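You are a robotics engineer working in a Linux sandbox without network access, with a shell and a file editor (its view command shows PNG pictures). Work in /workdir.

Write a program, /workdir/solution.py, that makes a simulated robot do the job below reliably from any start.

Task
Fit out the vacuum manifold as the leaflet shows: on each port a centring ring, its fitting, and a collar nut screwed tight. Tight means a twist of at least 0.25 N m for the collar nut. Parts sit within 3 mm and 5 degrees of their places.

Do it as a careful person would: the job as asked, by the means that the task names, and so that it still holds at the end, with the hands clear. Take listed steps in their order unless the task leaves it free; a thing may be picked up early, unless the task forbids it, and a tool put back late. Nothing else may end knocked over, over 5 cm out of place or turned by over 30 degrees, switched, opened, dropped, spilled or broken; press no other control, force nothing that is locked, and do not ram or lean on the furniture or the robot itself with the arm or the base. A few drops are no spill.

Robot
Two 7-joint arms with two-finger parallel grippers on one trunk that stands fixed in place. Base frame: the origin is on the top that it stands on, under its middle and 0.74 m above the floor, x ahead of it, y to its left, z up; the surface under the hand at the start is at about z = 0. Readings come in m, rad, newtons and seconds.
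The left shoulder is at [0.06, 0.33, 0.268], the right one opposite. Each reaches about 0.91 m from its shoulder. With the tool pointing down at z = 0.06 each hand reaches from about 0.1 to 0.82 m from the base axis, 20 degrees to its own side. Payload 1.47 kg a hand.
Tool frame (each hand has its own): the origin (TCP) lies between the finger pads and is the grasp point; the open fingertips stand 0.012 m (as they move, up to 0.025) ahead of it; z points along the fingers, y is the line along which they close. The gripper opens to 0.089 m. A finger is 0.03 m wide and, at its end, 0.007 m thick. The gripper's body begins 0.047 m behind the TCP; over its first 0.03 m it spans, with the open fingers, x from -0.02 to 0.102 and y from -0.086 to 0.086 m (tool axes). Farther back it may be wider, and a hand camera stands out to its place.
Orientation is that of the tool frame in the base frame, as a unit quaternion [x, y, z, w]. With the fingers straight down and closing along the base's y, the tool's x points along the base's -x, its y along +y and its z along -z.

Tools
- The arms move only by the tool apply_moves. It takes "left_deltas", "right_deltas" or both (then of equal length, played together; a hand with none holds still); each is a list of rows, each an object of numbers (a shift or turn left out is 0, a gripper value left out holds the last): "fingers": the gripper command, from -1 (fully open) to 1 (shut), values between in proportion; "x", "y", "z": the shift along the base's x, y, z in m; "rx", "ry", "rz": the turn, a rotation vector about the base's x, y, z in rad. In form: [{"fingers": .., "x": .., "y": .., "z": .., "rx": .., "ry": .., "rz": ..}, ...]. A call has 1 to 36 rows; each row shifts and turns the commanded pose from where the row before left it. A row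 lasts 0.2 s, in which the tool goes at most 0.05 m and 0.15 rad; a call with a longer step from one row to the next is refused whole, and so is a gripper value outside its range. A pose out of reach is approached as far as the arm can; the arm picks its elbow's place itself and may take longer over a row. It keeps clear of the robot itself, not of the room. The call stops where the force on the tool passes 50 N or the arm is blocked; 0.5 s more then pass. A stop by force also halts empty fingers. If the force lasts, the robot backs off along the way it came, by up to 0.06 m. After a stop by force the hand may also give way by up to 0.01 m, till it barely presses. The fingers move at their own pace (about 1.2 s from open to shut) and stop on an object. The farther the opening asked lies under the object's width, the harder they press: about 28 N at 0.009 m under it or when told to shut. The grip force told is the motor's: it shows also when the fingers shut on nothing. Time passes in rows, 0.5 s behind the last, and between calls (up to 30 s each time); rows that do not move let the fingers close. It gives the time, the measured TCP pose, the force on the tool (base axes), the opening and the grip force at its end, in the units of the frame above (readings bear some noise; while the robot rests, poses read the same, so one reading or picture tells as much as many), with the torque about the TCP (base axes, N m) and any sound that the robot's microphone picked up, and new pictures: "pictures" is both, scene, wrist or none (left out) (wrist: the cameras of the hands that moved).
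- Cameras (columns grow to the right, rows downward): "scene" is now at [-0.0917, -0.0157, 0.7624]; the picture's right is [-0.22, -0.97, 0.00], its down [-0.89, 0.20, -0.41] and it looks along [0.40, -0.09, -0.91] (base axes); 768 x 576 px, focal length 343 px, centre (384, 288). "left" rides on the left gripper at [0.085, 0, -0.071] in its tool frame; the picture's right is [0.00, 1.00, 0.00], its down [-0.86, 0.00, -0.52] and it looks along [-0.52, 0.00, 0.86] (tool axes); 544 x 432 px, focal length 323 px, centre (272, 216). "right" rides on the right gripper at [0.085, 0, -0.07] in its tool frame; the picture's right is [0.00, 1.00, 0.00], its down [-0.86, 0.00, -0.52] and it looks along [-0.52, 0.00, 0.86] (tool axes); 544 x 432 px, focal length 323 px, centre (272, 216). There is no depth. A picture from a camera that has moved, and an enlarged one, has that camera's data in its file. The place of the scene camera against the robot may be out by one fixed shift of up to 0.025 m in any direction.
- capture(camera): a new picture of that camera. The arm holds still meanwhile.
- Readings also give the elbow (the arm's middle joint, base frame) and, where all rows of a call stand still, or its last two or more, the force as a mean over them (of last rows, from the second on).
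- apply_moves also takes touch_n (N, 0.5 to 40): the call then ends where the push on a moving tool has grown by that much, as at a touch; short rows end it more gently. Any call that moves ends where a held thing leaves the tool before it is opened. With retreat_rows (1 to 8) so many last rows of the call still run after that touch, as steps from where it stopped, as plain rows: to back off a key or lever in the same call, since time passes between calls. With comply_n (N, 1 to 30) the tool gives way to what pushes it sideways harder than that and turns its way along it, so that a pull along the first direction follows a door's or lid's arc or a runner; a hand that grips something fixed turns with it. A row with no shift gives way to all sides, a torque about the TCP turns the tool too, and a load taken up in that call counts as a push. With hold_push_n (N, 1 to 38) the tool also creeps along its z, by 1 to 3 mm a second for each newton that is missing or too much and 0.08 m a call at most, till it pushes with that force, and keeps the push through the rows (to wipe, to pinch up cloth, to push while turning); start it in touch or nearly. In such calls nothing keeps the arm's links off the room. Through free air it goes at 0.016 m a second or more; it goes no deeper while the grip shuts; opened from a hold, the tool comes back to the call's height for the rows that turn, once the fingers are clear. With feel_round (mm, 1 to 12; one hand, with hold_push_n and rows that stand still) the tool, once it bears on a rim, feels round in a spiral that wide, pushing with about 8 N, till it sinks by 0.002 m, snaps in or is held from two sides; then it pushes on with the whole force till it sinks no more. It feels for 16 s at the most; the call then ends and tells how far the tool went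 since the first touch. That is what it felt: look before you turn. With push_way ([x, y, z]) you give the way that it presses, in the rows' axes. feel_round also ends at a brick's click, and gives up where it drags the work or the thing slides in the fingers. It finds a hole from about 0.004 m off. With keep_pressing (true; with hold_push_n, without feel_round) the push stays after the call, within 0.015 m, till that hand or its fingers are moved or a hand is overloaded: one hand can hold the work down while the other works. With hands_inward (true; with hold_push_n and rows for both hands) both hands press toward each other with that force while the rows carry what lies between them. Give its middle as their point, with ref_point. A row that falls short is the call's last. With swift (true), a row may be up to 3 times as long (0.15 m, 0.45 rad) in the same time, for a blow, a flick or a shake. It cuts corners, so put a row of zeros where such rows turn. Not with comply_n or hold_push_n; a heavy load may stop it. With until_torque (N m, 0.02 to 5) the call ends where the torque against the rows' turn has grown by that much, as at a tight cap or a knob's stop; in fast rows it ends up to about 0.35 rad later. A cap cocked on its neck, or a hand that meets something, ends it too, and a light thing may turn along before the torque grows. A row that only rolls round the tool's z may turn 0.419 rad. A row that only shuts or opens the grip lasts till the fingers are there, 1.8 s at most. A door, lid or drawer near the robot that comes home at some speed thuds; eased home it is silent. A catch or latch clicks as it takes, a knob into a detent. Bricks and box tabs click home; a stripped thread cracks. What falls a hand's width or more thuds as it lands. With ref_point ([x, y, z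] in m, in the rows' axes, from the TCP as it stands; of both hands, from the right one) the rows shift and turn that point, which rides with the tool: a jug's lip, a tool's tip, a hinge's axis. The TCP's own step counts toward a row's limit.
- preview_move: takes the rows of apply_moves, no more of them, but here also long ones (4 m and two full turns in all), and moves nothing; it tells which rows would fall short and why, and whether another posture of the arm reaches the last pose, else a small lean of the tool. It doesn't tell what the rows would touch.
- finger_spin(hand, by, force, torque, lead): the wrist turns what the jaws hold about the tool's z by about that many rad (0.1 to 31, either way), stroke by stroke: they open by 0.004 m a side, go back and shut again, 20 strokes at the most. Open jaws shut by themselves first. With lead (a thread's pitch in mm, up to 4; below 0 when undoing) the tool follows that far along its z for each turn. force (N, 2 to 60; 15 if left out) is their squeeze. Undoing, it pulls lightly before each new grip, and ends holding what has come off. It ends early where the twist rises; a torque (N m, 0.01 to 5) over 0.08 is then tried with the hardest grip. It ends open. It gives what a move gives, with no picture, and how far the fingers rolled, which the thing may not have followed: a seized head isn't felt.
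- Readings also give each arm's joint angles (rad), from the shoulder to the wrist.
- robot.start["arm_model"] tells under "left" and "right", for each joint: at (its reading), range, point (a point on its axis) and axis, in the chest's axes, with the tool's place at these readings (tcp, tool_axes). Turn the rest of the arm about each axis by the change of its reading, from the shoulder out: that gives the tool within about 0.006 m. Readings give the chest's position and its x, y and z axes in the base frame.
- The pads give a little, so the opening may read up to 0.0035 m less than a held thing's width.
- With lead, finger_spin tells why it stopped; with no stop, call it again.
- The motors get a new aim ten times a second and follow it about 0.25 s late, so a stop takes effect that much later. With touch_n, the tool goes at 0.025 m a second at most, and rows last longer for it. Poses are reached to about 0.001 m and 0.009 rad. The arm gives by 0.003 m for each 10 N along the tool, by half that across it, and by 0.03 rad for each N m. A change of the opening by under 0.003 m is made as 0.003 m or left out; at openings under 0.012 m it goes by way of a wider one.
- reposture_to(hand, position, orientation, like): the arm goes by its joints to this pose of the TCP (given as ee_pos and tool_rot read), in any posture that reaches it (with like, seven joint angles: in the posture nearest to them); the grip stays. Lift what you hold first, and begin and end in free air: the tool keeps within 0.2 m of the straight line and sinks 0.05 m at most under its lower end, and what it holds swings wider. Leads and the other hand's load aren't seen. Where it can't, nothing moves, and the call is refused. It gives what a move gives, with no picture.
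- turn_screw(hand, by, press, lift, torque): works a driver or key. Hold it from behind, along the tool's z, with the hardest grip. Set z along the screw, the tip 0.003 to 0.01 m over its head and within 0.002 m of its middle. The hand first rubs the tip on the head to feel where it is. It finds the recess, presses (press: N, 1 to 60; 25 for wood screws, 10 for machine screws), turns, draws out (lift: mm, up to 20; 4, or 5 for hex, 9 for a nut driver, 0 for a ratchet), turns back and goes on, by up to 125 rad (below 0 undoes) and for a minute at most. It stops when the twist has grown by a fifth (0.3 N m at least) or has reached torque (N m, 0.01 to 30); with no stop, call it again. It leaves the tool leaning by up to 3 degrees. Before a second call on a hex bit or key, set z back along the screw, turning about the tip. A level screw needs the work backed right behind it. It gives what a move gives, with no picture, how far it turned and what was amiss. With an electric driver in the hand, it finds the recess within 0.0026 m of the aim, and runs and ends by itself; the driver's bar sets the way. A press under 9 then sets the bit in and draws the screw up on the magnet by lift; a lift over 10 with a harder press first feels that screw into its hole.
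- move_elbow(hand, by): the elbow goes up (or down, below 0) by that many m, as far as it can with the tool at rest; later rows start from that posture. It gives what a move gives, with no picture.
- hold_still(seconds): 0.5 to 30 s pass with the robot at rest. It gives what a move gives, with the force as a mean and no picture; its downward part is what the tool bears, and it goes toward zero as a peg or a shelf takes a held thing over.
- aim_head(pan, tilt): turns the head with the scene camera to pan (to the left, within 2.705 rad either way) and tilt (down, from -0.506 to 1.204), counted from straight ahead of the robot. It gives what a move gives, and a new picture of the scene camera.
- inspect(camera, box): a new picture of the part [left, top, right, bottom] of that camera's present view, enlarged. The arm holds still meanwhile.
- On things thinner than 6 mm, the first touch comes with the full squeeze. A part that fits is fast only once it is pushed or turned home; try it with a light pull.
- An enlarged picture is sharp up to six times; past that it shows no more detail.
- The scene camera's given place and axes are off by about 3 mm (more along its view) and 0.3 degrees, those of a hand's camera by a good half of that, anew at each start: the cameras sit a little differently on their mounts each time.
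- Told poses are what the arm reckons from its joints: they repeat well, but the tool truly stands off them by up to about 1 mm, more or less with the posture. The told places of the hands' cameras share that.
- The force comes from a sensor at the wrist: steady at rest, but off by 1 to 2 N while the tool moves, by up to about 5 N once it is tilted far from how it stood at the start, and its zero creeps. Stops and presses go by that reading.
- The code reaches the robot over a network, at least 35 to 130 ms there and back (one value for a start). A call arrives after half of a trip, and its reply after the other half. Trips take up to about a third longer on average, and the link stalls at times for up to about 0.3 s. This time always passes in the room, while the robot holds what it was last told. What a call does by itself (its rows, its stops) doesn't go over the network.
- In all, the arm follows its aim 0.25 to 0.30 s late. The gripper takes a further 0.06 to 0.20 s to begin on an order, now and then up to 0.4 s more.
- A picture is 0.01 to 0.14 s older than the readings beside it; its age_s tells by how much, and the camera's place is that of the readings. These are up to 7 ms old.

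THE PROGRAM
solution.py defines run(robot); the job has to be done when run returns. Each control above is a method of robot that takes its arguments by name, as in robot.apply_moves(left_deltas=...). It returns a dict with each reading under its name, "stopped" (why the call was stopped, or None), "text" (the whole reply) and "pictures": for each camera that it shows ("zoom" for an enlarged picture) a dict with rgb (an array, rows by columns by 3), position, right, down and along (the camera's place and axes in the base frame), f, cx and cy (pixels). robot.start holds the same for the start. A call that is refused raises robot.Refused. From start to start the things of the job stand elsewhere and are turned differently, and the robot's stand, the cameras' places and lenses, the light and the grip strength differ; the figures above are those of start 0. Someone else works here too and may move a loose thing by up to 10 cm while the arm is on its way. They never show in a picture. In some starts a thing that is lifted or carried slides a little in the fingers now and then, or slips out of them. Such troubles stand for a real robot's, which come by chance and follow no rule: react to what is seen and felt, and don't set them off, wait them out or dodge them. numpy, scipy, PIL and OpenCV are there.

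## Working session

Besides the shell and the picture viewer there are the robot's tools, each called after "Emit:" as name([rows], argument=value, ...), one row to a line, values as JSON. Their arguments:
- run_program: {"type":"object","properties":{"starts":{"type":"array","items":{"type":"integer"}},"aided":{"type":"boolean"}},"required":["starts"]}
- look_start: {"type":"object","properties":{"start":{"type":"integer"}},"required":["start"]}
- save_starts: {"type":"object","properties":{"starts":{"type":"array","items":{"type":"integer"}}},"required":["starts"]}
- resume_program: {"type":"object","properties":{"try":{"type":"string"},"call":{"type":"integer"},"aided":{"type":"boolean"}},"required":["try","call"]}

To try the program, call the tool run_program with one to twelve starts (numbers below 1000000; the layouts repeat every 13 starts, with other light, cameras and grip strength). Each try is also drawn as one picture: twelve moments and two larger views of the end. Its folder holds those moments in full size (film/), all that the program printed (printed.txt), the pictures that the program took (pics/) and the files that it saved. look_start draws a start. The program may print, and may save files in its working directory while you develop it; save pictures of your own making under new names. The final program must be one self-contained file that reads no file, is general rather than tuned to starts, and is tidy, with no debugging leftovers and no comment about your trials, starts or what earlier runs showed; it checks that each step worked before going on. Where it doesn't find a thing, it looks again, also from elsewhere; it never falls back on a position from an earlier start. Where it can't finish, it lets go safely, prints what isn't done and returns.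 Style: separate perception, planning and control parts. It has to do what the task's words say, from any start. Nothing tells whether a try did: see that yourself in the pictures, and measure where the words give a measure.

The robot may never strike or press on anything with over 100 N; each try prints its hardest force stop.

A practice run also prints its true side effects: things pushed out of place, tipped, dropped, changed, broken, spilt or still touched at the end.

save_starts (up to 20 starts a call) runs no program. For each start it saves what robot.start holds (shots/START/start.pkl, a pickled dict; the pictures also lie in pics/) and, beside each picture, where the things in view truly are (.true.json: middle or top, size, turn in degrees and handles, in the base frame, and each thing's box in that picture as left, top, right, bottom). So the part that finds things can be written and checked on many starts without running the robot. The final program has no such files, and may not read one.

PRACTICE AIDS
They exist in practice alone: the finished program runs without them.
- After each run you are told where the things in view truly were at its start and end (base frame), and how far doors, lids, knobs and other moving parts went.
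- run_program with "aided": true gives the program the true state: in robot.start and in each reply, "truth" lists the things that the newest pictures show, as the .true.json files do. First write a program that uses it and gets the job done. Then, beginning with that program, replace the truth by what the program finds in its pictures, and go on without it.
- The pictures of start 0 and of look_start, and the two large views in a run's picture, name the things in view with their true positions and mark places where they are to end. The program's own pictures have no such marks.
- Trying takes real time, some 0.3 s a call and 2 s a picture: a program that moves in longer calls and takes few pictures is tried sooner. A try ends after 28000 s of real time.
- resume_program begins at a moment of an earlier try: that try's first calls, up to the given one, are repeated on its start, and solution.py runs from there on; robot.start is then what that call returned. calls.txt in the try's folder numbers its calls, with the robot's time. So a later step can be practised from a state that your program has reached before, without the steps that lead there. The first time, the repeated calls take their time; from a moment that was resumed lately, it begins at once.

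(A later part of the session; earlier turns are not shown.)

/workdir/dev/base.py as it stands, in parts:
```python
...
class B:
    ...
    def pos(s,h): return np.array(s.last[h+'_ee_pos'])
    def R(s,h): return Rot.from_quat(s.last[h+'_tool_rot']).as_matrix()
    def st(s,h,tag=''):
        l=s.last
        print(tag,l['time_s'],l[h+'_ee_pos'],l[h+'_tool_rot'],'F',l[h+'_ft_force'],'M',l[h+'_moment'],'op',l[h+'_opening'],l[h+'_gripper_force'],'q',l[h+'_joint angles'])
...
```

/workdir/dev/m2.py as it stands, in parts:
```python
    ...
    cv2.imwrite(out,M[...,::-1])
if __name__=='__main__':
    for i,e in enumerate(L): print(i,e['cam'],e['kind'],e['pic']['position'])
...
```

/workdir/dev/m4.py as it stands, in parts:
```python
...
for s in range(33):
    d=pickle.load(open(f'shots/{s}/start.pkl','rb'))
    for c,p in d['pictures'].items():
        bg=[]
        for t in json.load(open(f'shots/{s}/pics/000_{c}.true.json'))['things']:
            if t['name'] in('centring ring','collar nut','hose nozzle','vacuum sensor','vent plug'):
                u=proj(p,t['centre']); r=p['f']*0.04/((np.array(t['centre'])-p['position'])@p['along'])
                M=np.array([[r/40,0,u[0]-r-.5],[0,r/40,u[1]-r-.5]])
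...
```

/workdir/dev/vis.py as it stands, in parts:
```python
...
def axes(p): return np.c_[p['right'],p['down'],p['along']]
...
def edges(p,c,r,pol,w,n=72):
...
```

View /workdir/view/a.png

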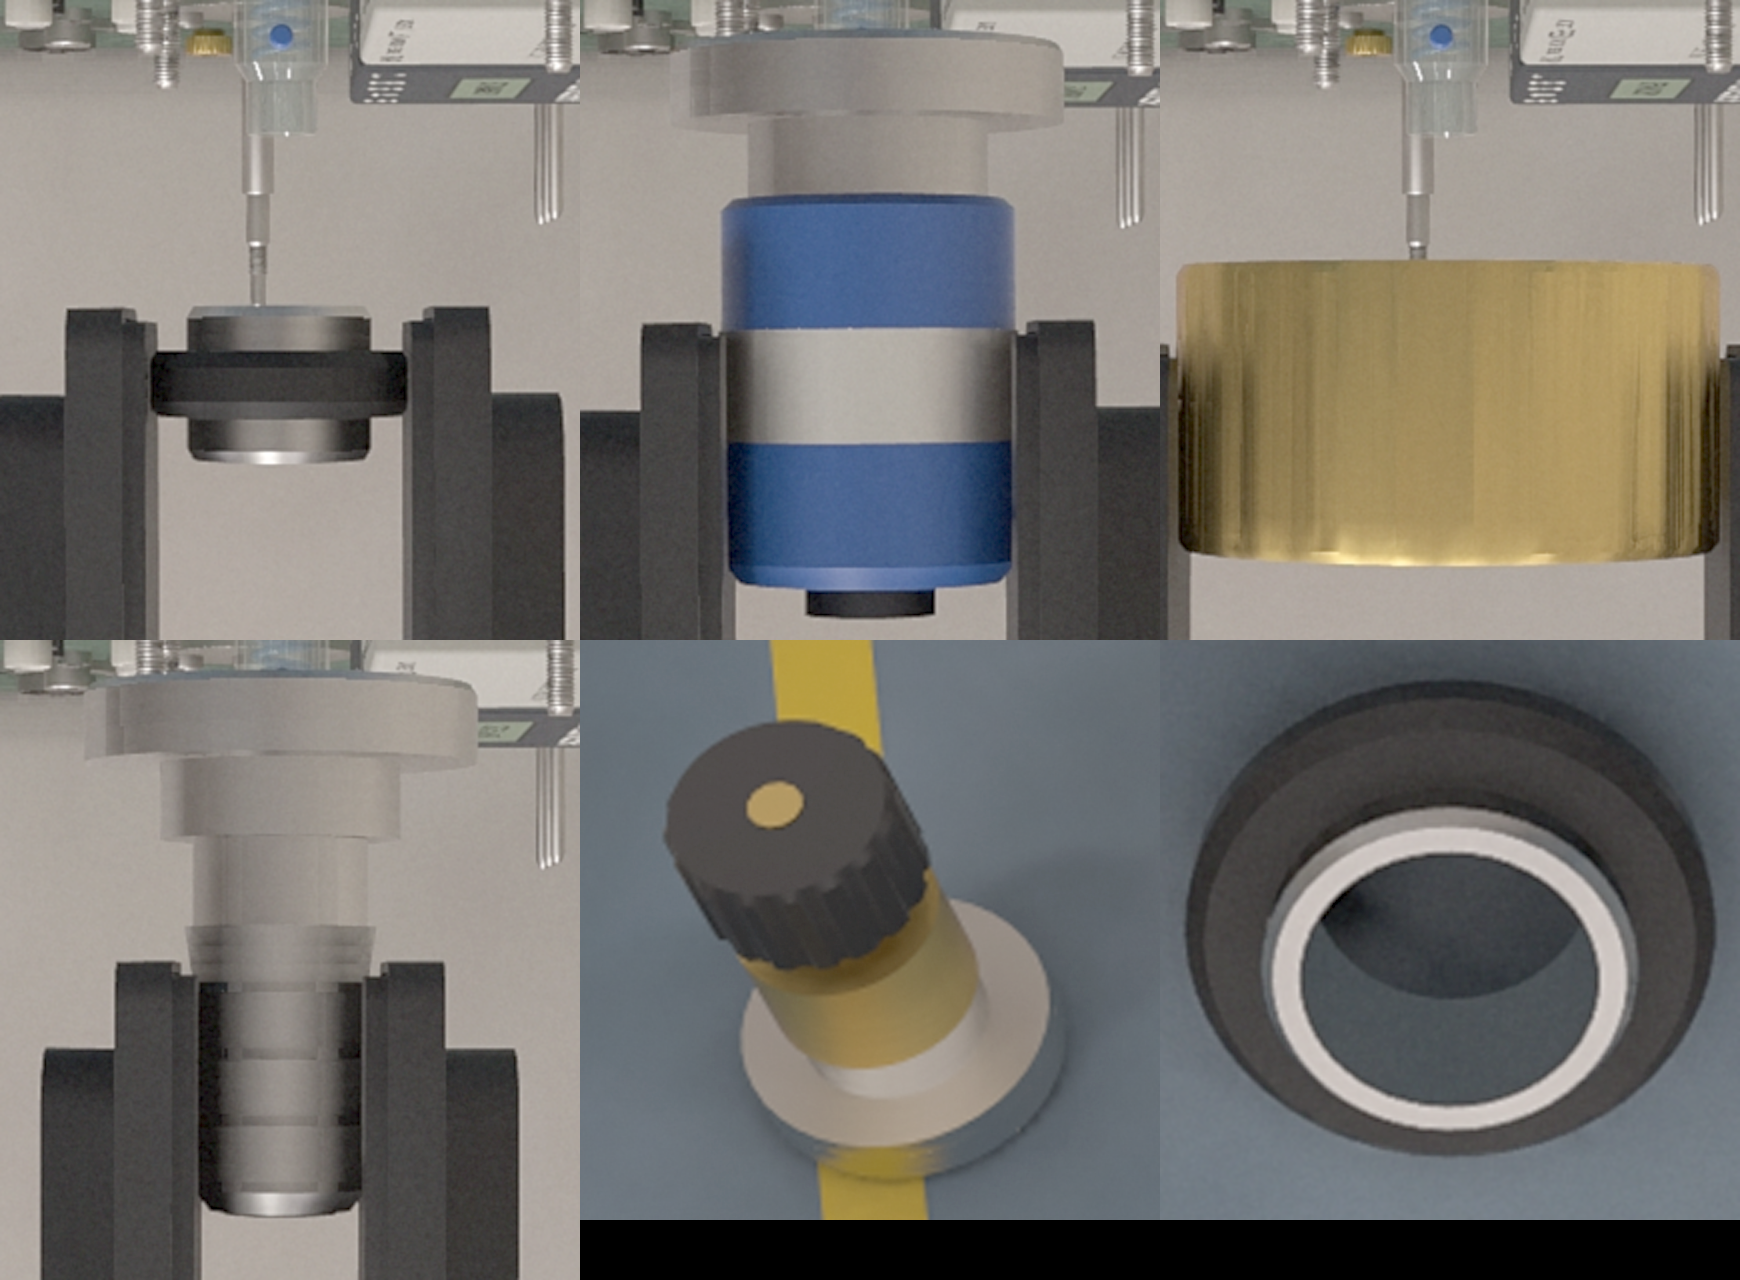

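```bash
cd /workdir; mkdir -p src; cat > src/p0_geometry.py <<'EOF'
"""Fit out the vacuum manifold: a centring ring, a fitting and a tight collar nut on each port.

The file has five parts: geometry, perception, planning, control and the job itself.
Lengths are in metres and angles in radians, but part outlines are in millimetres.
"""
import itertools
from dataclasses import dataclass, field
from functools import cached_property

import cv2
import numpy as np
from scipy import ndimage
from scipy.optimize import least_squares
from scipy.spatial.transform import Rotation

# ======================================================================================
# Geometry: poses, the parts and the gripper
# ======================================================================================

X, Y, Z = np.eye(3)


def turn(vector):
    return Rotation.from_rotvec(vector).as_matrix()


def rotation_vector(matrix):
    return Rotation.from_matrix(matrix).as_rotvec()


def norm(vectors):
    return np.linalg.norm(vectors, axis=-1)


def unit(vectors):
    return vectors / np.maximum(norm(vectors), 1e-12)[..., None]


def wrap(angle):
    return (angle + np.pi) % (2 * np.pi) - np.pi


def heading(angle):
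    return np.stack([np.cos(angle), np.sin(angle), np.zeros_like(angle)], -1)


def bearing(vector):
    return np.arctan2(vector[1], vector[0])


def level(vector):
    return vector * (1, 1, 0)


def angle_between(a, b):
    return np.arctan2(norm(np.cross(a, b)), a @ b)


def swing(a, b):
    """The shortest rotation that takes direction a to direction b."""
    axis = np.cross(a, b)
    return turn((unit(axis) if norm(axis) > 1e-9 else X) * angle_between(a, b))


def grid(*axes):
    return np.stack(np.meshgrid(*axes, indexing="ij"), -1).reshape(-1, len(axes))


def ramp(values, zero, one):
    return np.clip((values - zero) / (one - zero), 0, 1)


@dataclass(eq=False)
class Pose:
    p: np.ndarray
    R: np.ndarray = field(default_factory=lambda: np.eye(3))

    def __matmul__(self, other):
        if isinstance(other, Pose):
            return Pose(self.R @ other.p + self.p, self.R @ other.R)
        return other @ self.R.T + self.p

    def inverse(self):
        back = np.linalg.inv(self.R)
        return Pose(-back @ self.p, back)

    def shifted(self, by):
        return Pose(self.p + by, self.R)

    def turned(self, matrix, about):
        return Pose(about + matrix @ (self.p - about), matrix @ self.R)

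    @property
    def axis(self):
        return self.R[:, 2]


BENCH, BLACK, BRASS, BLUE, PALE, MIRROR = range(6)


class Shape:
    """A solid of revolution about z with its foot at z = 0.

    Each outline row holds a radius, a height, the finish of the face that runs on to the
    next row, and whether this corner shows as a line even where it is no silhouette.
    `cue` is the finish to search for, `width` the gripped diameter and `grip_height` the
    height that the fingertips come down to.
    """

    def __init__(self, name, cue, width, grip_height, outline):
        self.name, self.cue, self.width, self.grip_height = name, cue, width, grip_height
        rows = np.array(outline, float)
        self.corners = rows[:, :2] / 1000
        self.sides = np.roll(self.corners, -1, 0) - self.corners
        self.finish, self.creased = rows[:, 2].astype(int), rows[:, 3] > 0
        self.radius, self.height = self.corners.max(0)
        self.middle = Z * self.height / 2
        self.extent = np.hypot(self.radius, self.height / 2)
        spokes = heading(np.linspace(0, 2 * np.pi, 16, endpoint=False))
        outer = cv2.convexHull(self.corners.astype(np.float32))[:, 0]
        self.hull = np.concatenate([spokes * r + Z * z for r, z in outer if r > 0])

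    def cast(self, eye, rays):
        """For each ray the multiple of it at which it meets the solid, and the face it meets."""
        (r, z), (dr, dz) = self.corners.T, self.sides.T
        dx, dy, up = rays.T[:, :, None]
        flat = dz == 0
        with np.errstate(all="ignore"):
            slope = dr / dz
            base = r + slope * (eye[2] - z)
            a = dx * dx + dy * dy - (slope * up) ** 2
            b = eye[0] * dx + eye[1] * dy - base * slope * up
            c = eye[0] ** 2 + eye[1] ** 2 - base ** 2
            t = np.where(flat, (z - eye[2]) / up, (-b - np.sign(dz) * np.sqrt(b * b - a * c)) / a)
            along = np.where(flat, (np.hypot(eye[0] + t * dx, eye[1] + t * dy) - r) / dr,
                             (eye[2] + t * up - z) / dz)
            t = np.where((along >= 0) & (along <= 1) & (t > 0), t, np.inf)
        return t.min(1), t.argmin(1)

    def lines(self, eye, spacing=0.0015):
        """Points on the creases and silhouettes that show from `eye`, and their tangents."""
        normals = unit(self.sides[:, ::-1] * (1, -1))
        points, tangents = [], []
        for k, (r, z) in enumerate(self.corners):
            spokes = heading(np.linspace(0, 2 * np.pi, int(2 * np.pi * r / spacing), endpoint=False))
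            sight = np.c_[spokes @ eye - r, np.full(len(spokes), eye[2] - z)]
            shows = self.creased[k] | ((sight @ normals[k] > 0) != (sight @ normals[k - 1] > 0))
            points.append(spokes[shows] * r + Z * z)
            tangents.append(np.cross(Z, spokes[shows]))
            dr, dz = self.sides[k]
            grazing = (r + (eye[2] - z) * dr / dz) / (norm(eye[:2]) + 1e-9) if dz > 0.0025 else 1
            for side in (-1, 1) if abs(grazing) < 1 else ():
                spoke = heading(bearing(eye) + side * np.arccos(grazing))
                foot, edge = spoke * r + Z * z, spoke * dr + Z * dz
                count = int(norm(np.cross(edge, unit(eye - foot))) / spacing)
                points.append(foot + np.outer((np.arange(count) + 0.5) / max(count, 1), edge))
                tangents.append(np.tile(unit(edge), (count, 1)))
        points, tangents = np.concatenate(points), np.concatenate(tangents)
        reach, _ = self.cast(eye, points - eye)
        seen = (1 - reach) * norm(points - eye) < 0.0005
        return points[seen], tangents[seen]


FLANGE = [(0, 5, MIRROR, 0), (13.8, 5, MIRROR, 0), (13.8, 0, MIRROR, 1), (18, 0, MIRROR, 1),
          (18, 8, PALE, 1), (11, 8, MIRROR, 0)]
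RING = Shape("centring ring", BLACK, 0.036, 0.0035, [
    (9.9, 0, PALE, 1), (11.65, 0, MIRROR, 1), (12.6, 1, MIRROR, 0), (12.6, 4, BLACK, 0),
    (16.5, 4, BLACK, 0), (18, 5.5, BLACK, 0), (18, 8.5, BLACK, 0), (16.5, 10, BLACK, 0),
    (12.6, 10, MIRROR, 0), (12.6, 13, MIRROR, 0), (11.65, 14, PALE, 1), (9.9, 14, MIRROR, 1)])
PLUG = Shape("vent plug", BLACK, 0.024, 0.022, FLANGE + [
    (11, 14.5, BRASS, 0), (12, 14.5, BRASS, 1), (12, 31, BRASS, 0), (6, 31, BRASS, 0),
    (6, 34.5, BLACK, 0), (12, 34.5, BLACK, 0), (12, 47, BLACK, 0), (3, 47, BRASS, 1),
    (0, 47, MIRROR, 0)])
SENSOR = Shape("vacuum sensor", BLUE, 0.027, 0.024, FLANGE + [
    (11, 14.5, BLUE, 0), (12.4, 14.5, BLUE, 0), (13.4, 15.5, BLUE, 0), (13.4, 26.5, PALE, 1),
    (13.4, 37, BLUE, 1), (13.4, 48.5, BLUE, 0), (11.9, 50, BLUE, 0), (6, 50, BLACK, 1),
    (6, 52.5, BLACK, 0), (0, 52.5, MIRROR, 0)])
NOZZLE = Shape("hose nozzle", PALE, 0.016, 0.022, FLANGE + [
    (11, 14.5, PALE, 0), (8, 14.5, MIRROR, 0), (8.2, 46.5, MIRROR, 0), (6.5, 48.5, PALE, 1),
    (5.1, 48.5, BLACK, 1), (0, 48.5, MIRROR, 0)])
NUT = Shape("collar nut", BRASS, 0.050, 0.007, [
    (22, 0, BRASS, 1), (24.3, 0, BRASS, 1), (25, 0.8, BRASS, 0), (25, 25.2, BRASS, 0),
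    (24.3, 26, BRASS, 1), (15, 26, MIRROR, 1), (15, 23, BRASS, 0), (22, 23, MIRROR, 0)])
PORT = Shape("port", BLACK, 0.040, 0.0, [
    (0, 0, MIRROR, 0), (20, 0, MIRROR, 0), (20, 15, MIRROR, 0), (19, 16, PALE, 1),
    (13.8, 16, BLACK, 1), (13.8, 1, BLACK, 0), (0, 1, MIRROR, 0)])

FITTINGS = (PLUG, SENSOR, NOZZLE)
PORT_NAMES = ("VENT", "GAUGE", "HOSE")  # from left to right as one faces the labels
PORT_SPACING = 0.090
PORT_TOP = 0.076
# The height of each part's foot over the bench when it is home.
SEAT = {PORT: PORT_TOP - PORT.height, RING: 0.072, PLUG: 0.082, SENSOR: 0.082, NOZZLE: 0.082,
        NUT: 0.067}
THREAD_PITCH = 0.002
THREAD_LENGTH = 0.006

FULL_OPENING = 0.089
FINGER_HALF_WIDTH = 0.015


def fingertip(opening):
    """How far the fingertips stand ahead of the TCP; they swing forward as they shut."""
    return np.interp(opening, (0.022, 0.036, 0.049, 0.067, 0.089),
                     (0.025, 0.0241, 0.0228, 0.0194, 0.012))


def finger_boxes(opening):
    """Low and high corners, in the tool frame, of the boxes round the fingers and their links."""
    tip, inner, half = fingertip(opening), opening / 2, FINGER_HALF_WIDTH + 0.0005
    one_side = np.array([[(-half, inner, tip - 0.040), (half, inner + 0.007, tip)],
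                         [(-0.009, inner, tip - 0.040), (0.009, inner + 0.013, tip - 0.008)],
                         [(-0.014, inner, tip - 0.056), (0.014, inner + 0.022, tip - 0.040)],
                         [(-0.014, inner, -0.085), (0.014, 0.053 + 0.75 * inner, tip - 0.056)]])
    return np.concatenate([one_side, one_side * (1, -1, 1)])


BODY_BOXES = np.array([[(-0.026, -0.052, -0.080), (0.026, 0.052, -0.047)],
                       [(-0.034, -0.052, -0.150), (0.034, 0.052, -0.080)],
                       [(-0.040, -0.045, -0.220), (0.040, 0.045, -0.150)],
                       [(-0.058, -0.022, -0.125), (-0.030, 0.022, -0.078)],
                       [(0.030, -0.006, -0.125), (0.075, 0.006, -0.085)],
                       [(0.070, -0.014, -0.100), (0.108, 0.014, -0.062)]])


EOF
cat > src/p1_perception.py <<'EOF'
# ======================================================================================
# Perception: finding and measuring the round parts in the hand cameras' pictures
# ======================================================================================

def log_colours(rgb):
    """Lightness, warmth and greenness; exposure and colour cast only add constants to them."""
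    r, g, b = np.moveaxis(np.log(rgb + 4), -1, 0)
    return np.stack([(r + g + b) / 3, r - b, g - (r + b) / 2], -1)


def bench_colour(rgb):
    """The log colour of the blue-grey bench, or None if too little of it shows."""
    small = cv2.resize(rgb.astype(np.float32), None, fx=0.25, fy=0.25, interpolation=cv2.INTER_AREA)
    colours = log_colours(small).reshape(-1, 3)
    light, warm, green = colours.T
    bluish = colours[(warm > -0.65) & (warm < -0.04) & (abs(green - 0.03) < 0.08) & (light > 3.6)]
    if len(bluish) < 0.12 * len(colours):
        return None
    warmth = np.percentile(bluish[:, 1], 12)
    for _ in range(4):
        alike = bluish[np.argsort(abs(bluish[:, 1] - warmth))[:len(colours) // 10]]
        warmth = np.median(alike[:, 1])
    return np.median(bluish[abs(bluish[:, 1] - warmth) < 0.1], 0)


@dataclass(eq=False)
class Camera:
    """A pinhole camera; the columns of its pose are right, down and along."""
    pose: Pose
    f: float
    centre: np.ndarray
    size: tuple

    def depth(self, points):
        return (points - self.pose.p) @ self.pose.axis

    def project(self, points):
        local = (points - self.pose.p) @ self.pose.R
        return self.centre + self.f * local[..., :2] / np.maximum(local[..., 2:], 1e-3)

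    def rays(self, pixels):
        flat = (pixels - self.centre) / self.f
        return flat @ self.pose.R[:, :2].T + self.pose.axis

    def at_height(self, pixels, z):
        rays = self.rays(pixels)
        return self.pose.p + rays * (z - self.pose.p[2]) / np.minimum(rays[..., 2:], -1e-3)

    def cover(self, solids, margin=0):
        """The mask of the pixels that convex solids, each given by its points, take up."""
        mask = np.zeros(self.size, np.uint8)
        for points in solids:
            if self.depth(points).min() > 0.005:
                outline = cv2.convexHull(np.round(self.project(points)).astype(np.int32))
                cv2.fillConvexPoly(mask, outline, 1)
        return cv2.dilate(mask, np.ones((2 * margin + 1,) * 2, np.uint8)) > 0

    def past_fingers(self, tool, opening):
        """The mask of the pixels that the fingers leave free."""
        boxes = [tool @ grid(*box.T) for box in finger_boxes(opening)]
        return ~self.cover(boxes, int(0.008 * self.f))


def look_up(image, pixels):
    """The image's values at these pixels, zero outside of it."""
    column, row = np.moveaxis(np.round(pixels).astype(int), -1, 0)
    inside = (row >= 0) & (row < image.shape[0]) & (column >= 0) & (column < image.shape[1])
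    return image[row * inside, column * inside] * inside


class View:
    """One picture, with the finishes and the edges that show in it."""

    def __init__(self, rgb, camera, bench, open_pixels):
        self.rgb, self.camera, self.bench = rgb.astype(np.float32), camera, bench
        self.open = open_pixels

    @cached_property
    def colours(self):
        return np.moveaxis(log_colours(cv2.GaussianBlur(self.rgb, (0, 0), 0.8)) - self.bench, -1, 0)

    @cached_property
    def finishes(self):
        """For each finish, how well each pixel agrees with it, from 0 to 1."""
        light, warm, green = self.colours
        brass = ramp(warm + green, 0.55, 0.8) * ramp(green, 0.0, 0.08)
        blue = ramp(warm, -0.2, -0.42)
        plain = (1 - brass) * (1 - blue) * ramp(abs(green), 0.25, 0.15)
        black = ramp(light - np.clip(warm, 0, 0.3), -0.55, -0.85) * plain
        pale = ramp(light + 2 * np.clip(warm, -0.1, 0.3), 0.3, 0.6) * plain
        bench = ramp(abs(warm), 0.24, 0.12) * ramp(abs(green), 0.14, 0.07)
        return {BENCH: bench, BLACK: black, BRASS: brass, BLUE: blue, PALE: pale}

    @cached_property
    def slopes(self):
        fine = log_colours(cv2.GaussianBlur(self.rgb, (0, 0), 0.7) + 40)
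        coarse = log_colours(cv2.GaussianBlur(self.rgb, (0, 0), 1.1) + 40)
        channels = np.dstack([fine[..., 0], 0.6 * coarse[..., 1]])
        return np.dstack([cv2.Sobel(channels, cv2.CV_32F, *way, scale=1 / 8) for way in ((1, 0), (0, 1))])

    def contrast(self, pixels, normals):
        """The edge strength at pixels[i, j] across normals[i]."""
        slopes = cv2.remap(self.slopes, pixels.astype(np.float32), None, cv2.INTER_CUBIC)
        return norm(slopes[..., :2] * normals[:, None, :1] + slopes[..., 2:] * normals[:, None, 1:])

    def nearest_edges(self, pixels, normals, reach):
        """How far along each normal the likeliest edge lies; NaN where there is none in reach."""
        offsets = np.arange(-np.ceil(reach) - 1, np.ceil(reach) + 1.1, 0.5)
        profile = self.contrast(pixels[:, None] + offsets[:, None] * normals[:, None], normals)
        before, here, after = profile[:, :-2], profile[:, 1:-1], profile[:, 2:]
        peaks = (here > before) & (here >= after) & (here > 0.018)
        merit = peaks * np.sqrt(here) * np.exp(-(offsets[1:-1] / reach) ** 2)
        best = np.arange(len(pixels)), merit.argmax(1)
        bend = np.minimum(before[best] - 2 * here[best] + after[best], -1e-9)
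        found = offsets[1:-1][best[1]] + 0.25 * (before[best] - after[best]) / bend
        return np.where(peaks[best], found, np.nan)

    def bare_bench(self, known):
        """The mask of the pixels that show the bench, its tape, or only the known solids on it."""
        light, warm, green = self.colours
        mat = (abs(warm - 0.2) < 0.2) & (green > 0.12) & (green < 0.35) & (light > -0.8)
        top = ((self.finishes[BENCH] > 0.5) & (light > -1.0) & (light < 0.45)) | mat
        top = ndimage.median_filter(top.astype(np.uint8), 5) > 0
        labels, _ = ndimage.label(ndimage.binary_opening(top, iterations=2))
        top = (np.bincount(labels.ravel())[labels] > 1500) & (labels > 0)
        tape = ndimage.binary_dilation(self.finishes[BRASS] > 0.3) & ndimage.binary_dilation(top, iterations=12)
        bare = (top | tape | self.camera.cover(known, 5)).astype(np.uint8)
        return (cv2.morphologyEx(bare, cv2.MORPH_CLOSE, np.ones((7, 7), np.uint8)) > 0) & self.open


@dataclass(eq=False)
class Part:
    """A part as seen: `likeness` rates its colours and `support` its edges, each from 0 to 1."""
    shape: Shape
    pose: Pose
    likeness: float = 1.0
    support: float = 1.0

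    @property
    def middle(self):
        return self.pose @ self.shape.middle

    @property
    def hull(self):
        return self.pose @ self.shape.hull

    @property
    def tilt(self):
        return angle_between(self.pose.axis, Z)

    @property
    def merit(self):
        return self.likeness + self.support


class Template:
    """The finishes that a shape in some pose would show to a camera, as points in space."""

    def __init__(self, camera, shape, pose, on_bench, cells=28):
        middle, back = pose @ shape.middle, pose.inverse()
        across = swing(Z, middle - camera.pose.p)[:, :2]
        steps = np.linspace(-1.25, 1.25, cells) * shape.extent
        rays = middle + grid(steps, steps) @ across.T - camera.pose.p
        reach, face = shape.cast(back @ camera.pose.p, rays @ back.R.T)
        hit = np.isfinite(reach)
        finish = np.where(hit, shape.finish[face], MIRROR)
        if on_bench:
            gap = ndimage.distance_transform_edt(~hit.reshape(cells, cells)).ravel()
            finish[(gap > 1) & (gap < 3.5)] = BENCH
        points = camera.pose.p + rays * np.where(hit, reach, 1)[:, None]
        self.groups = {f: points[finish == f] for f in range(MIRROR) if np.sum(finish == f) > 2}
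        self.anchor = self.groups.get(shape.cue, points[hit]).mean(0)

    def likeness(self, view, shifts):
        """How well the picture agrees with the template at each of these shifts."""
        total = weights = 0
        for finish, points in self.groups.items():
            pixels = view.camera.project(points + shifts[:, None])
            seen = look_up(view.open, pixels)
            agreement = np.where(seen, look_up(view.finishes[finish], pixels), 0.45).mean(1)
            weight = min(len(points), 60) ** 0.5
            total, weights = total + weight * np.log(agreement + 0.05), weights + weight
        return np.exp(total / weights) - 0.05


def traced(view, shape, pose):
    """The shape's lines as the view should show them: points, their pixels and pixel normals."""
    points, tangents = shape.lines(pose.inverse() @ view.camera.pose.p)
    pixels = view.camera.project(pose @ points)
    along = unit(view.camera.project(pose @ (points + 1e-4 * tangents)) - pixels)
    seen = look_up(view.open, pixels)
    return (pose @ points)[seen], pixels[seen], along[seen, ::-1] * (1, -1), seen.mean()


def fit_edges(view, shape, pose, slack, axes=np.eye(3), search=0.003):
    """Move the pose until the shape's lines lie on the picture's edges.

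    `slack` tells how far the pose may be off along and about the columns of `axes`, and the
    lines are first sought within `search` along the two loosest of them.
    Gives the pose and the share of the lines that found an edge.
    """
    camera, slack = view.camera, np.array(slack)
    points, pixels, normals, share = traced(view, shape, pose)
    if share < 0.35:
        return pose, 0.0
    scale = camera.f / camera.depth(pose @ shape.middle)
    steps = np.linspace(-search, search, 2 * int(np.clip(search * scale, 3, 14)) + 1)
    shifts = np.zeros((len(steps) ** 2, 3))
    shifts[:, np.argsort(-slack[:3], kind="stable")[:2]] = grid(steps, steps)
    every = len(points) // 120 + 1
    strength = view.contrast(camera.project(points[::every, None] + shifts @ axes.T), normals[::every])
    merit = np.sqrt(strength).mean(0) * (1 - 0.04 * norm(shifts / slack[:3]) ** 2)
    change = np.r_[shifts[merit.argmax()], 0, 0, 0]
    pose = pose.shifted(axes @ change[:3])
    for reach in np.maximum(np.array([1.5, 1.2, 0.9, 0.7, 0.5, 0.5]) * 1e-3 * scale, 1.2):
        points, pixels, normals, share = traced(view, shape, pose)
        if share < 0.35:
            return pose, 0.0
        misses = np.nan_to_num(view.nearest_edges(pixels, normals, reach), nan=1e3)
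        middle = pose @ shape.middle
        motions = [*axes.T, *(np.cross(axis, points - middle) for axis in axes.T)]
        slopes = np.stack([np.sum((camera.project(points + 1e-5 * motion) - pixels) * normals, 1)
                           for motion in motions], 1) / 1e-5
        weights = 0.3 / (1 + (misses / (0.7 * reach)) ** 2) ** 2
        step = np.linalg.solve((slopes.T * weights) @ slopes + np.diag(slack ** -2),
                               (slopes.T * weights) @ misses - change / slack ** 2)
        change += step
        pose = pose.turned(turn(axes @ step[3:]), middle).shifted(axes @ step[:3])
    return pose, float(np.mean(abs(misses - slopes @ step) < max(0.7, 0.0004 * scale)))


def resting(shape, axis):
    """The shape with its axis this way and its middle over the origin, touching the bench."""
    pose = Pose(np.zeros(3), swing(Z, axis))
    return pose.shifted(-level(pose @ shape.middle) - Z * (pose @ shape.hull)[:, 2].min())


def blobs(view, finish, height, limit=14):
    """Pixels at the middles of part-sized patches of a finish."""
    camera, cell = view.camera, 0.003
    span = 1.5 * (camera.pose.p[2] - height)
    steps = np.arange(-span, span, cell)
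    pixels = camera.project(level(camera.pose.p) + grid(steps, steps, [height])).reshape(len(steps), -1, 2)
    plan = look_up(view.finishes[finish] * view.open, pixels).astype(np.float32)
    size = 0.016 if finish == BRASS else 0.011
    response = cv2.GaussianBlur(plan, (0, 0), size / cell) - 0.8 * cv2.GaussianBlur(plan, (0, 0), 2.2 * size / cell)
    peaks = (response == ndimage.maximum_filter(response, 7)) & (response > 0.13)
    return pixels[peaks][np.argsort(-response[peaks])[:limit]]


def place_on_blob(view, shape, pose, pixel, on_bench):
    """Slide the pose level to where the shape best explains the blob; gives it and its likeness."""
    camera = view.camera
    middle = pose @ shape.middle
    pose = pose.shifted(camera.at_height(pixel, middle[2]) - middle)
    template = Template(camera, shape, pose, on_bench)
    shift = camera.at_height(pixel, template.anchor[2]) - template.anchor
    for step in (0.003, 0.001):
        shifts = shift + grid(*[step * np.arange(-3, 4)] * 2, [0])
        likeness = template.likeness(view, shifts)
        shift = shifts[likeness.argmax()]
        if likeness.max() < 0.35:
            break
    return pose.shifted(shift), float(likeness.max())


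STANDING = (0.01, 0.01, 0.001, 0.005, 0.005, 1e-6)


def find_standing(view, shape, foot=0.0):
    """All upright parts of this shape with their feet at this height."""
    found = []
    for pixel in blobs(view, shape.cue, foot + shape.height / 2):
        pose, likeness = place_on_blob(view, shape, Pose(Z * foot), pixel, on_bench=foot == 0)
        if likeness > 0.5:
            pose, support = fit_edges(view, shape, pose, STANDING)
            part = Part(shape, upright_at(view, shape, pose, foot), likeness, support)
            if support > 0.4 and part.merit > 1.2:
                found.append(part)
    return distinct(found)


def upright_at(view, shape, pose, foot):
    """The upright pose with its foot at this height that lies on the same line of sight."""
    pixel = view.camera.project(pose @ shape.middle)
    return Pose(view.camera.at_height(pixel, foot + shape.height / 2) - shape.middle)


def distinct(parts):
    """The best of each bunch of parts that claim the same room."""
    kept = []
    for part in sorted(parts, key=lambda part: -part.merit):
        if all(norm(part.middle - other.middle) > 0.03 for other in kept):
            kept.append(part)
    return kept


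EOF
cat > dev/t1.py <<'EOF'
import sys,json,pickle,time
exec(open('src/p0_geometry.py').read()+open('src/p1_perception.py').read().replace('part.merit > 1.2','part.merit > 0.9').replace('support > 0.4','support > 0.2'))
def mkview(p,tool,op,bench=None):
    cam=Camera(Pose(np.array(p['position']),Rotation.from_matrix(np.c_[p['right'],p['down'],p['along']]).as_matrix()),p['f'],np.array([p['cx'],p['cy']])-.5,p['rgb'].shape[:2])
    b=bench_colour(p['rgb']) if bench is None else bench
    return View(p['rgb'],cam,b,cam.past_fingers(tool,op))
def crop(v,part,n=160,txt=''):
    u=v.camera.project(part.middle); r=v.camera.f*part.shape.extent*1.3/v.camera.depth(part.middle); k=2*r/n
    im=cv2.warpAffine((v.rgb*(0.6+0.4*v.open[...,None])).astype(np.uint8),np.array([[k,0,u[0]-r],[0,k,u[1]-r]]),(n,n),flags=cv2.WARP_INVERSE_MAP|cv2.INTER_CUBIC)
    im=(255*(im/255.)**.7).astype(np.uint8)
    for q in (traced(v,part.shape,part.pose)[1]-u+r)/k:
        if 0<=q.min() and q.max()<n-1: im[int(round(q[1])),int(round(q[0]))]=(255,0,0)
    cv2.putText(im,txt+' %.2f %.2f'%(part.likeness,part.support),(1,10),0,0.35,(0,255,0)); return im
def tile(ims,cols,out):
    h=max(i.shape[0] for i in ims); w=max(i.shape[1] for i in ims); rows=-(-len(ims)//cols)
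    M=np.zeros((rows*h,cols*w,3),np.uint8)
    for k,i in enumerate(ims): M[k//cols*h:k//cols*h+i.shape[0],k%cols*w:k%cols*w+i.shape[1]]=i
    cv2.imwrite(out,M[...,::-1])
if __name__=='__main__':
  good={};bad=[];t0=time.time();n=0;st={}
  for s in range(33):
    d=pickle.load(open(f'shots/{s}/start.pkl','rb'))
    for c in('left','right'):
        v=mkview(d['pictures'][c],Pose(np.array(d[c+'_ee_pos']),Rotation.from_quat(d[c+'_tool_rot']).as_matrix()),0.089)
        if v.bench is None: print('nobench',s,c); continue
        T=json.load(open(f'shots/{s}/pics/000_{c}.true.json'))['things']; n+=1
        for sh in (RING,PLUG,SENSOR,NOZZLE,NUT):
            F=find_standing(v,sh); tt=[np.array(t['centre']) for t in T if t['name']==sh.name]
            for f in F:
                e=min([norm(f.middle-t) for t in tt]+[1])
                if e<0.01: good.setdefault(sh.name,[]).append((f.merit,crop(v,f,txt=f'{s}{c[0]}'))); st.setdefault(sh.name,[]).append((f.likeness,f.support,f.merit,e*1000))
                else: bad.append((f.merit,crop(v,f,txt=f'{s}{c[0]} '+sh.name[-4:])))
            for t in tt:
                if look_up(v.open,v.camera.project(sh.hull+level(t))).all() and not any(norm(f.middle-t)<0.01 for f in F): print('miss',s,c,sh.name,t)
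  print((time.time()-t0)/n)
  for k,x in st.items(): print(k,len(x),np.percentile(x,[0,10,50,100],axis=0).round(2).T.tolist())
  ims=[]
  for k,x in good.items(): x.sort(key=lambda a:a[0]); x=x[:7]+x[-3:]; ims+=[a[1] for a in x]+[x[0][1]*0]*(10-len(x))
  bad.sort(key=lambda a:-a[0]); print(len(bad))
  tile(ims+[b[1] for b in bad[:10]],10,'view/a.png')
EOF
python3 dev/t1.py
```

```text
miss 7 right vent plug [ 0.363 -0.218  0.024]
miss 12 right hose nozzle [ 0.325 -0.322  0.024]
nobench 18 right
0.2460949420928955
vent plug 17 [[0.62, 0.69, 0.81, 0.9], [0.71, 0.71, 0.77, 1.0], [1.33, 1.44, 1.59, 1.73], [0.61, 1.03, 1.78, 3.72]]
vacuum sensor 21 [[0.61, 0.63, 0.72, 0.8], [0.67, 0.76, 0.83, 1.0], [1.4, 1.42, 1.52, 1.78], [0.47, 0.65, 1.8, 4.24]]
collar nut 84 [[0.57, 0.8, 0.92, 0.98], [0.43, 0.56, 0.74, 0.92], [1.19, 1.45, 1.64, 1.89], [0.24, 0.9, 2.01, 7.47]]
centring ring 51 [[0.67, 0.74, 0.91, 0.97], [0.39, 0.55, 0.72, 0.93], [1.2, 1.42, 1.58, 1.88], [0.42, 0.68, 1.86, 5.04]]
hose nozzle 8 [[0.7, 0.79, 0.86, 0.95], [0.59, 0.61, 0.74, 0.86], [1.41, 1.46, 1.58, 1.74], [1.11, 1.37, 2.09, 3.04]]
39
```

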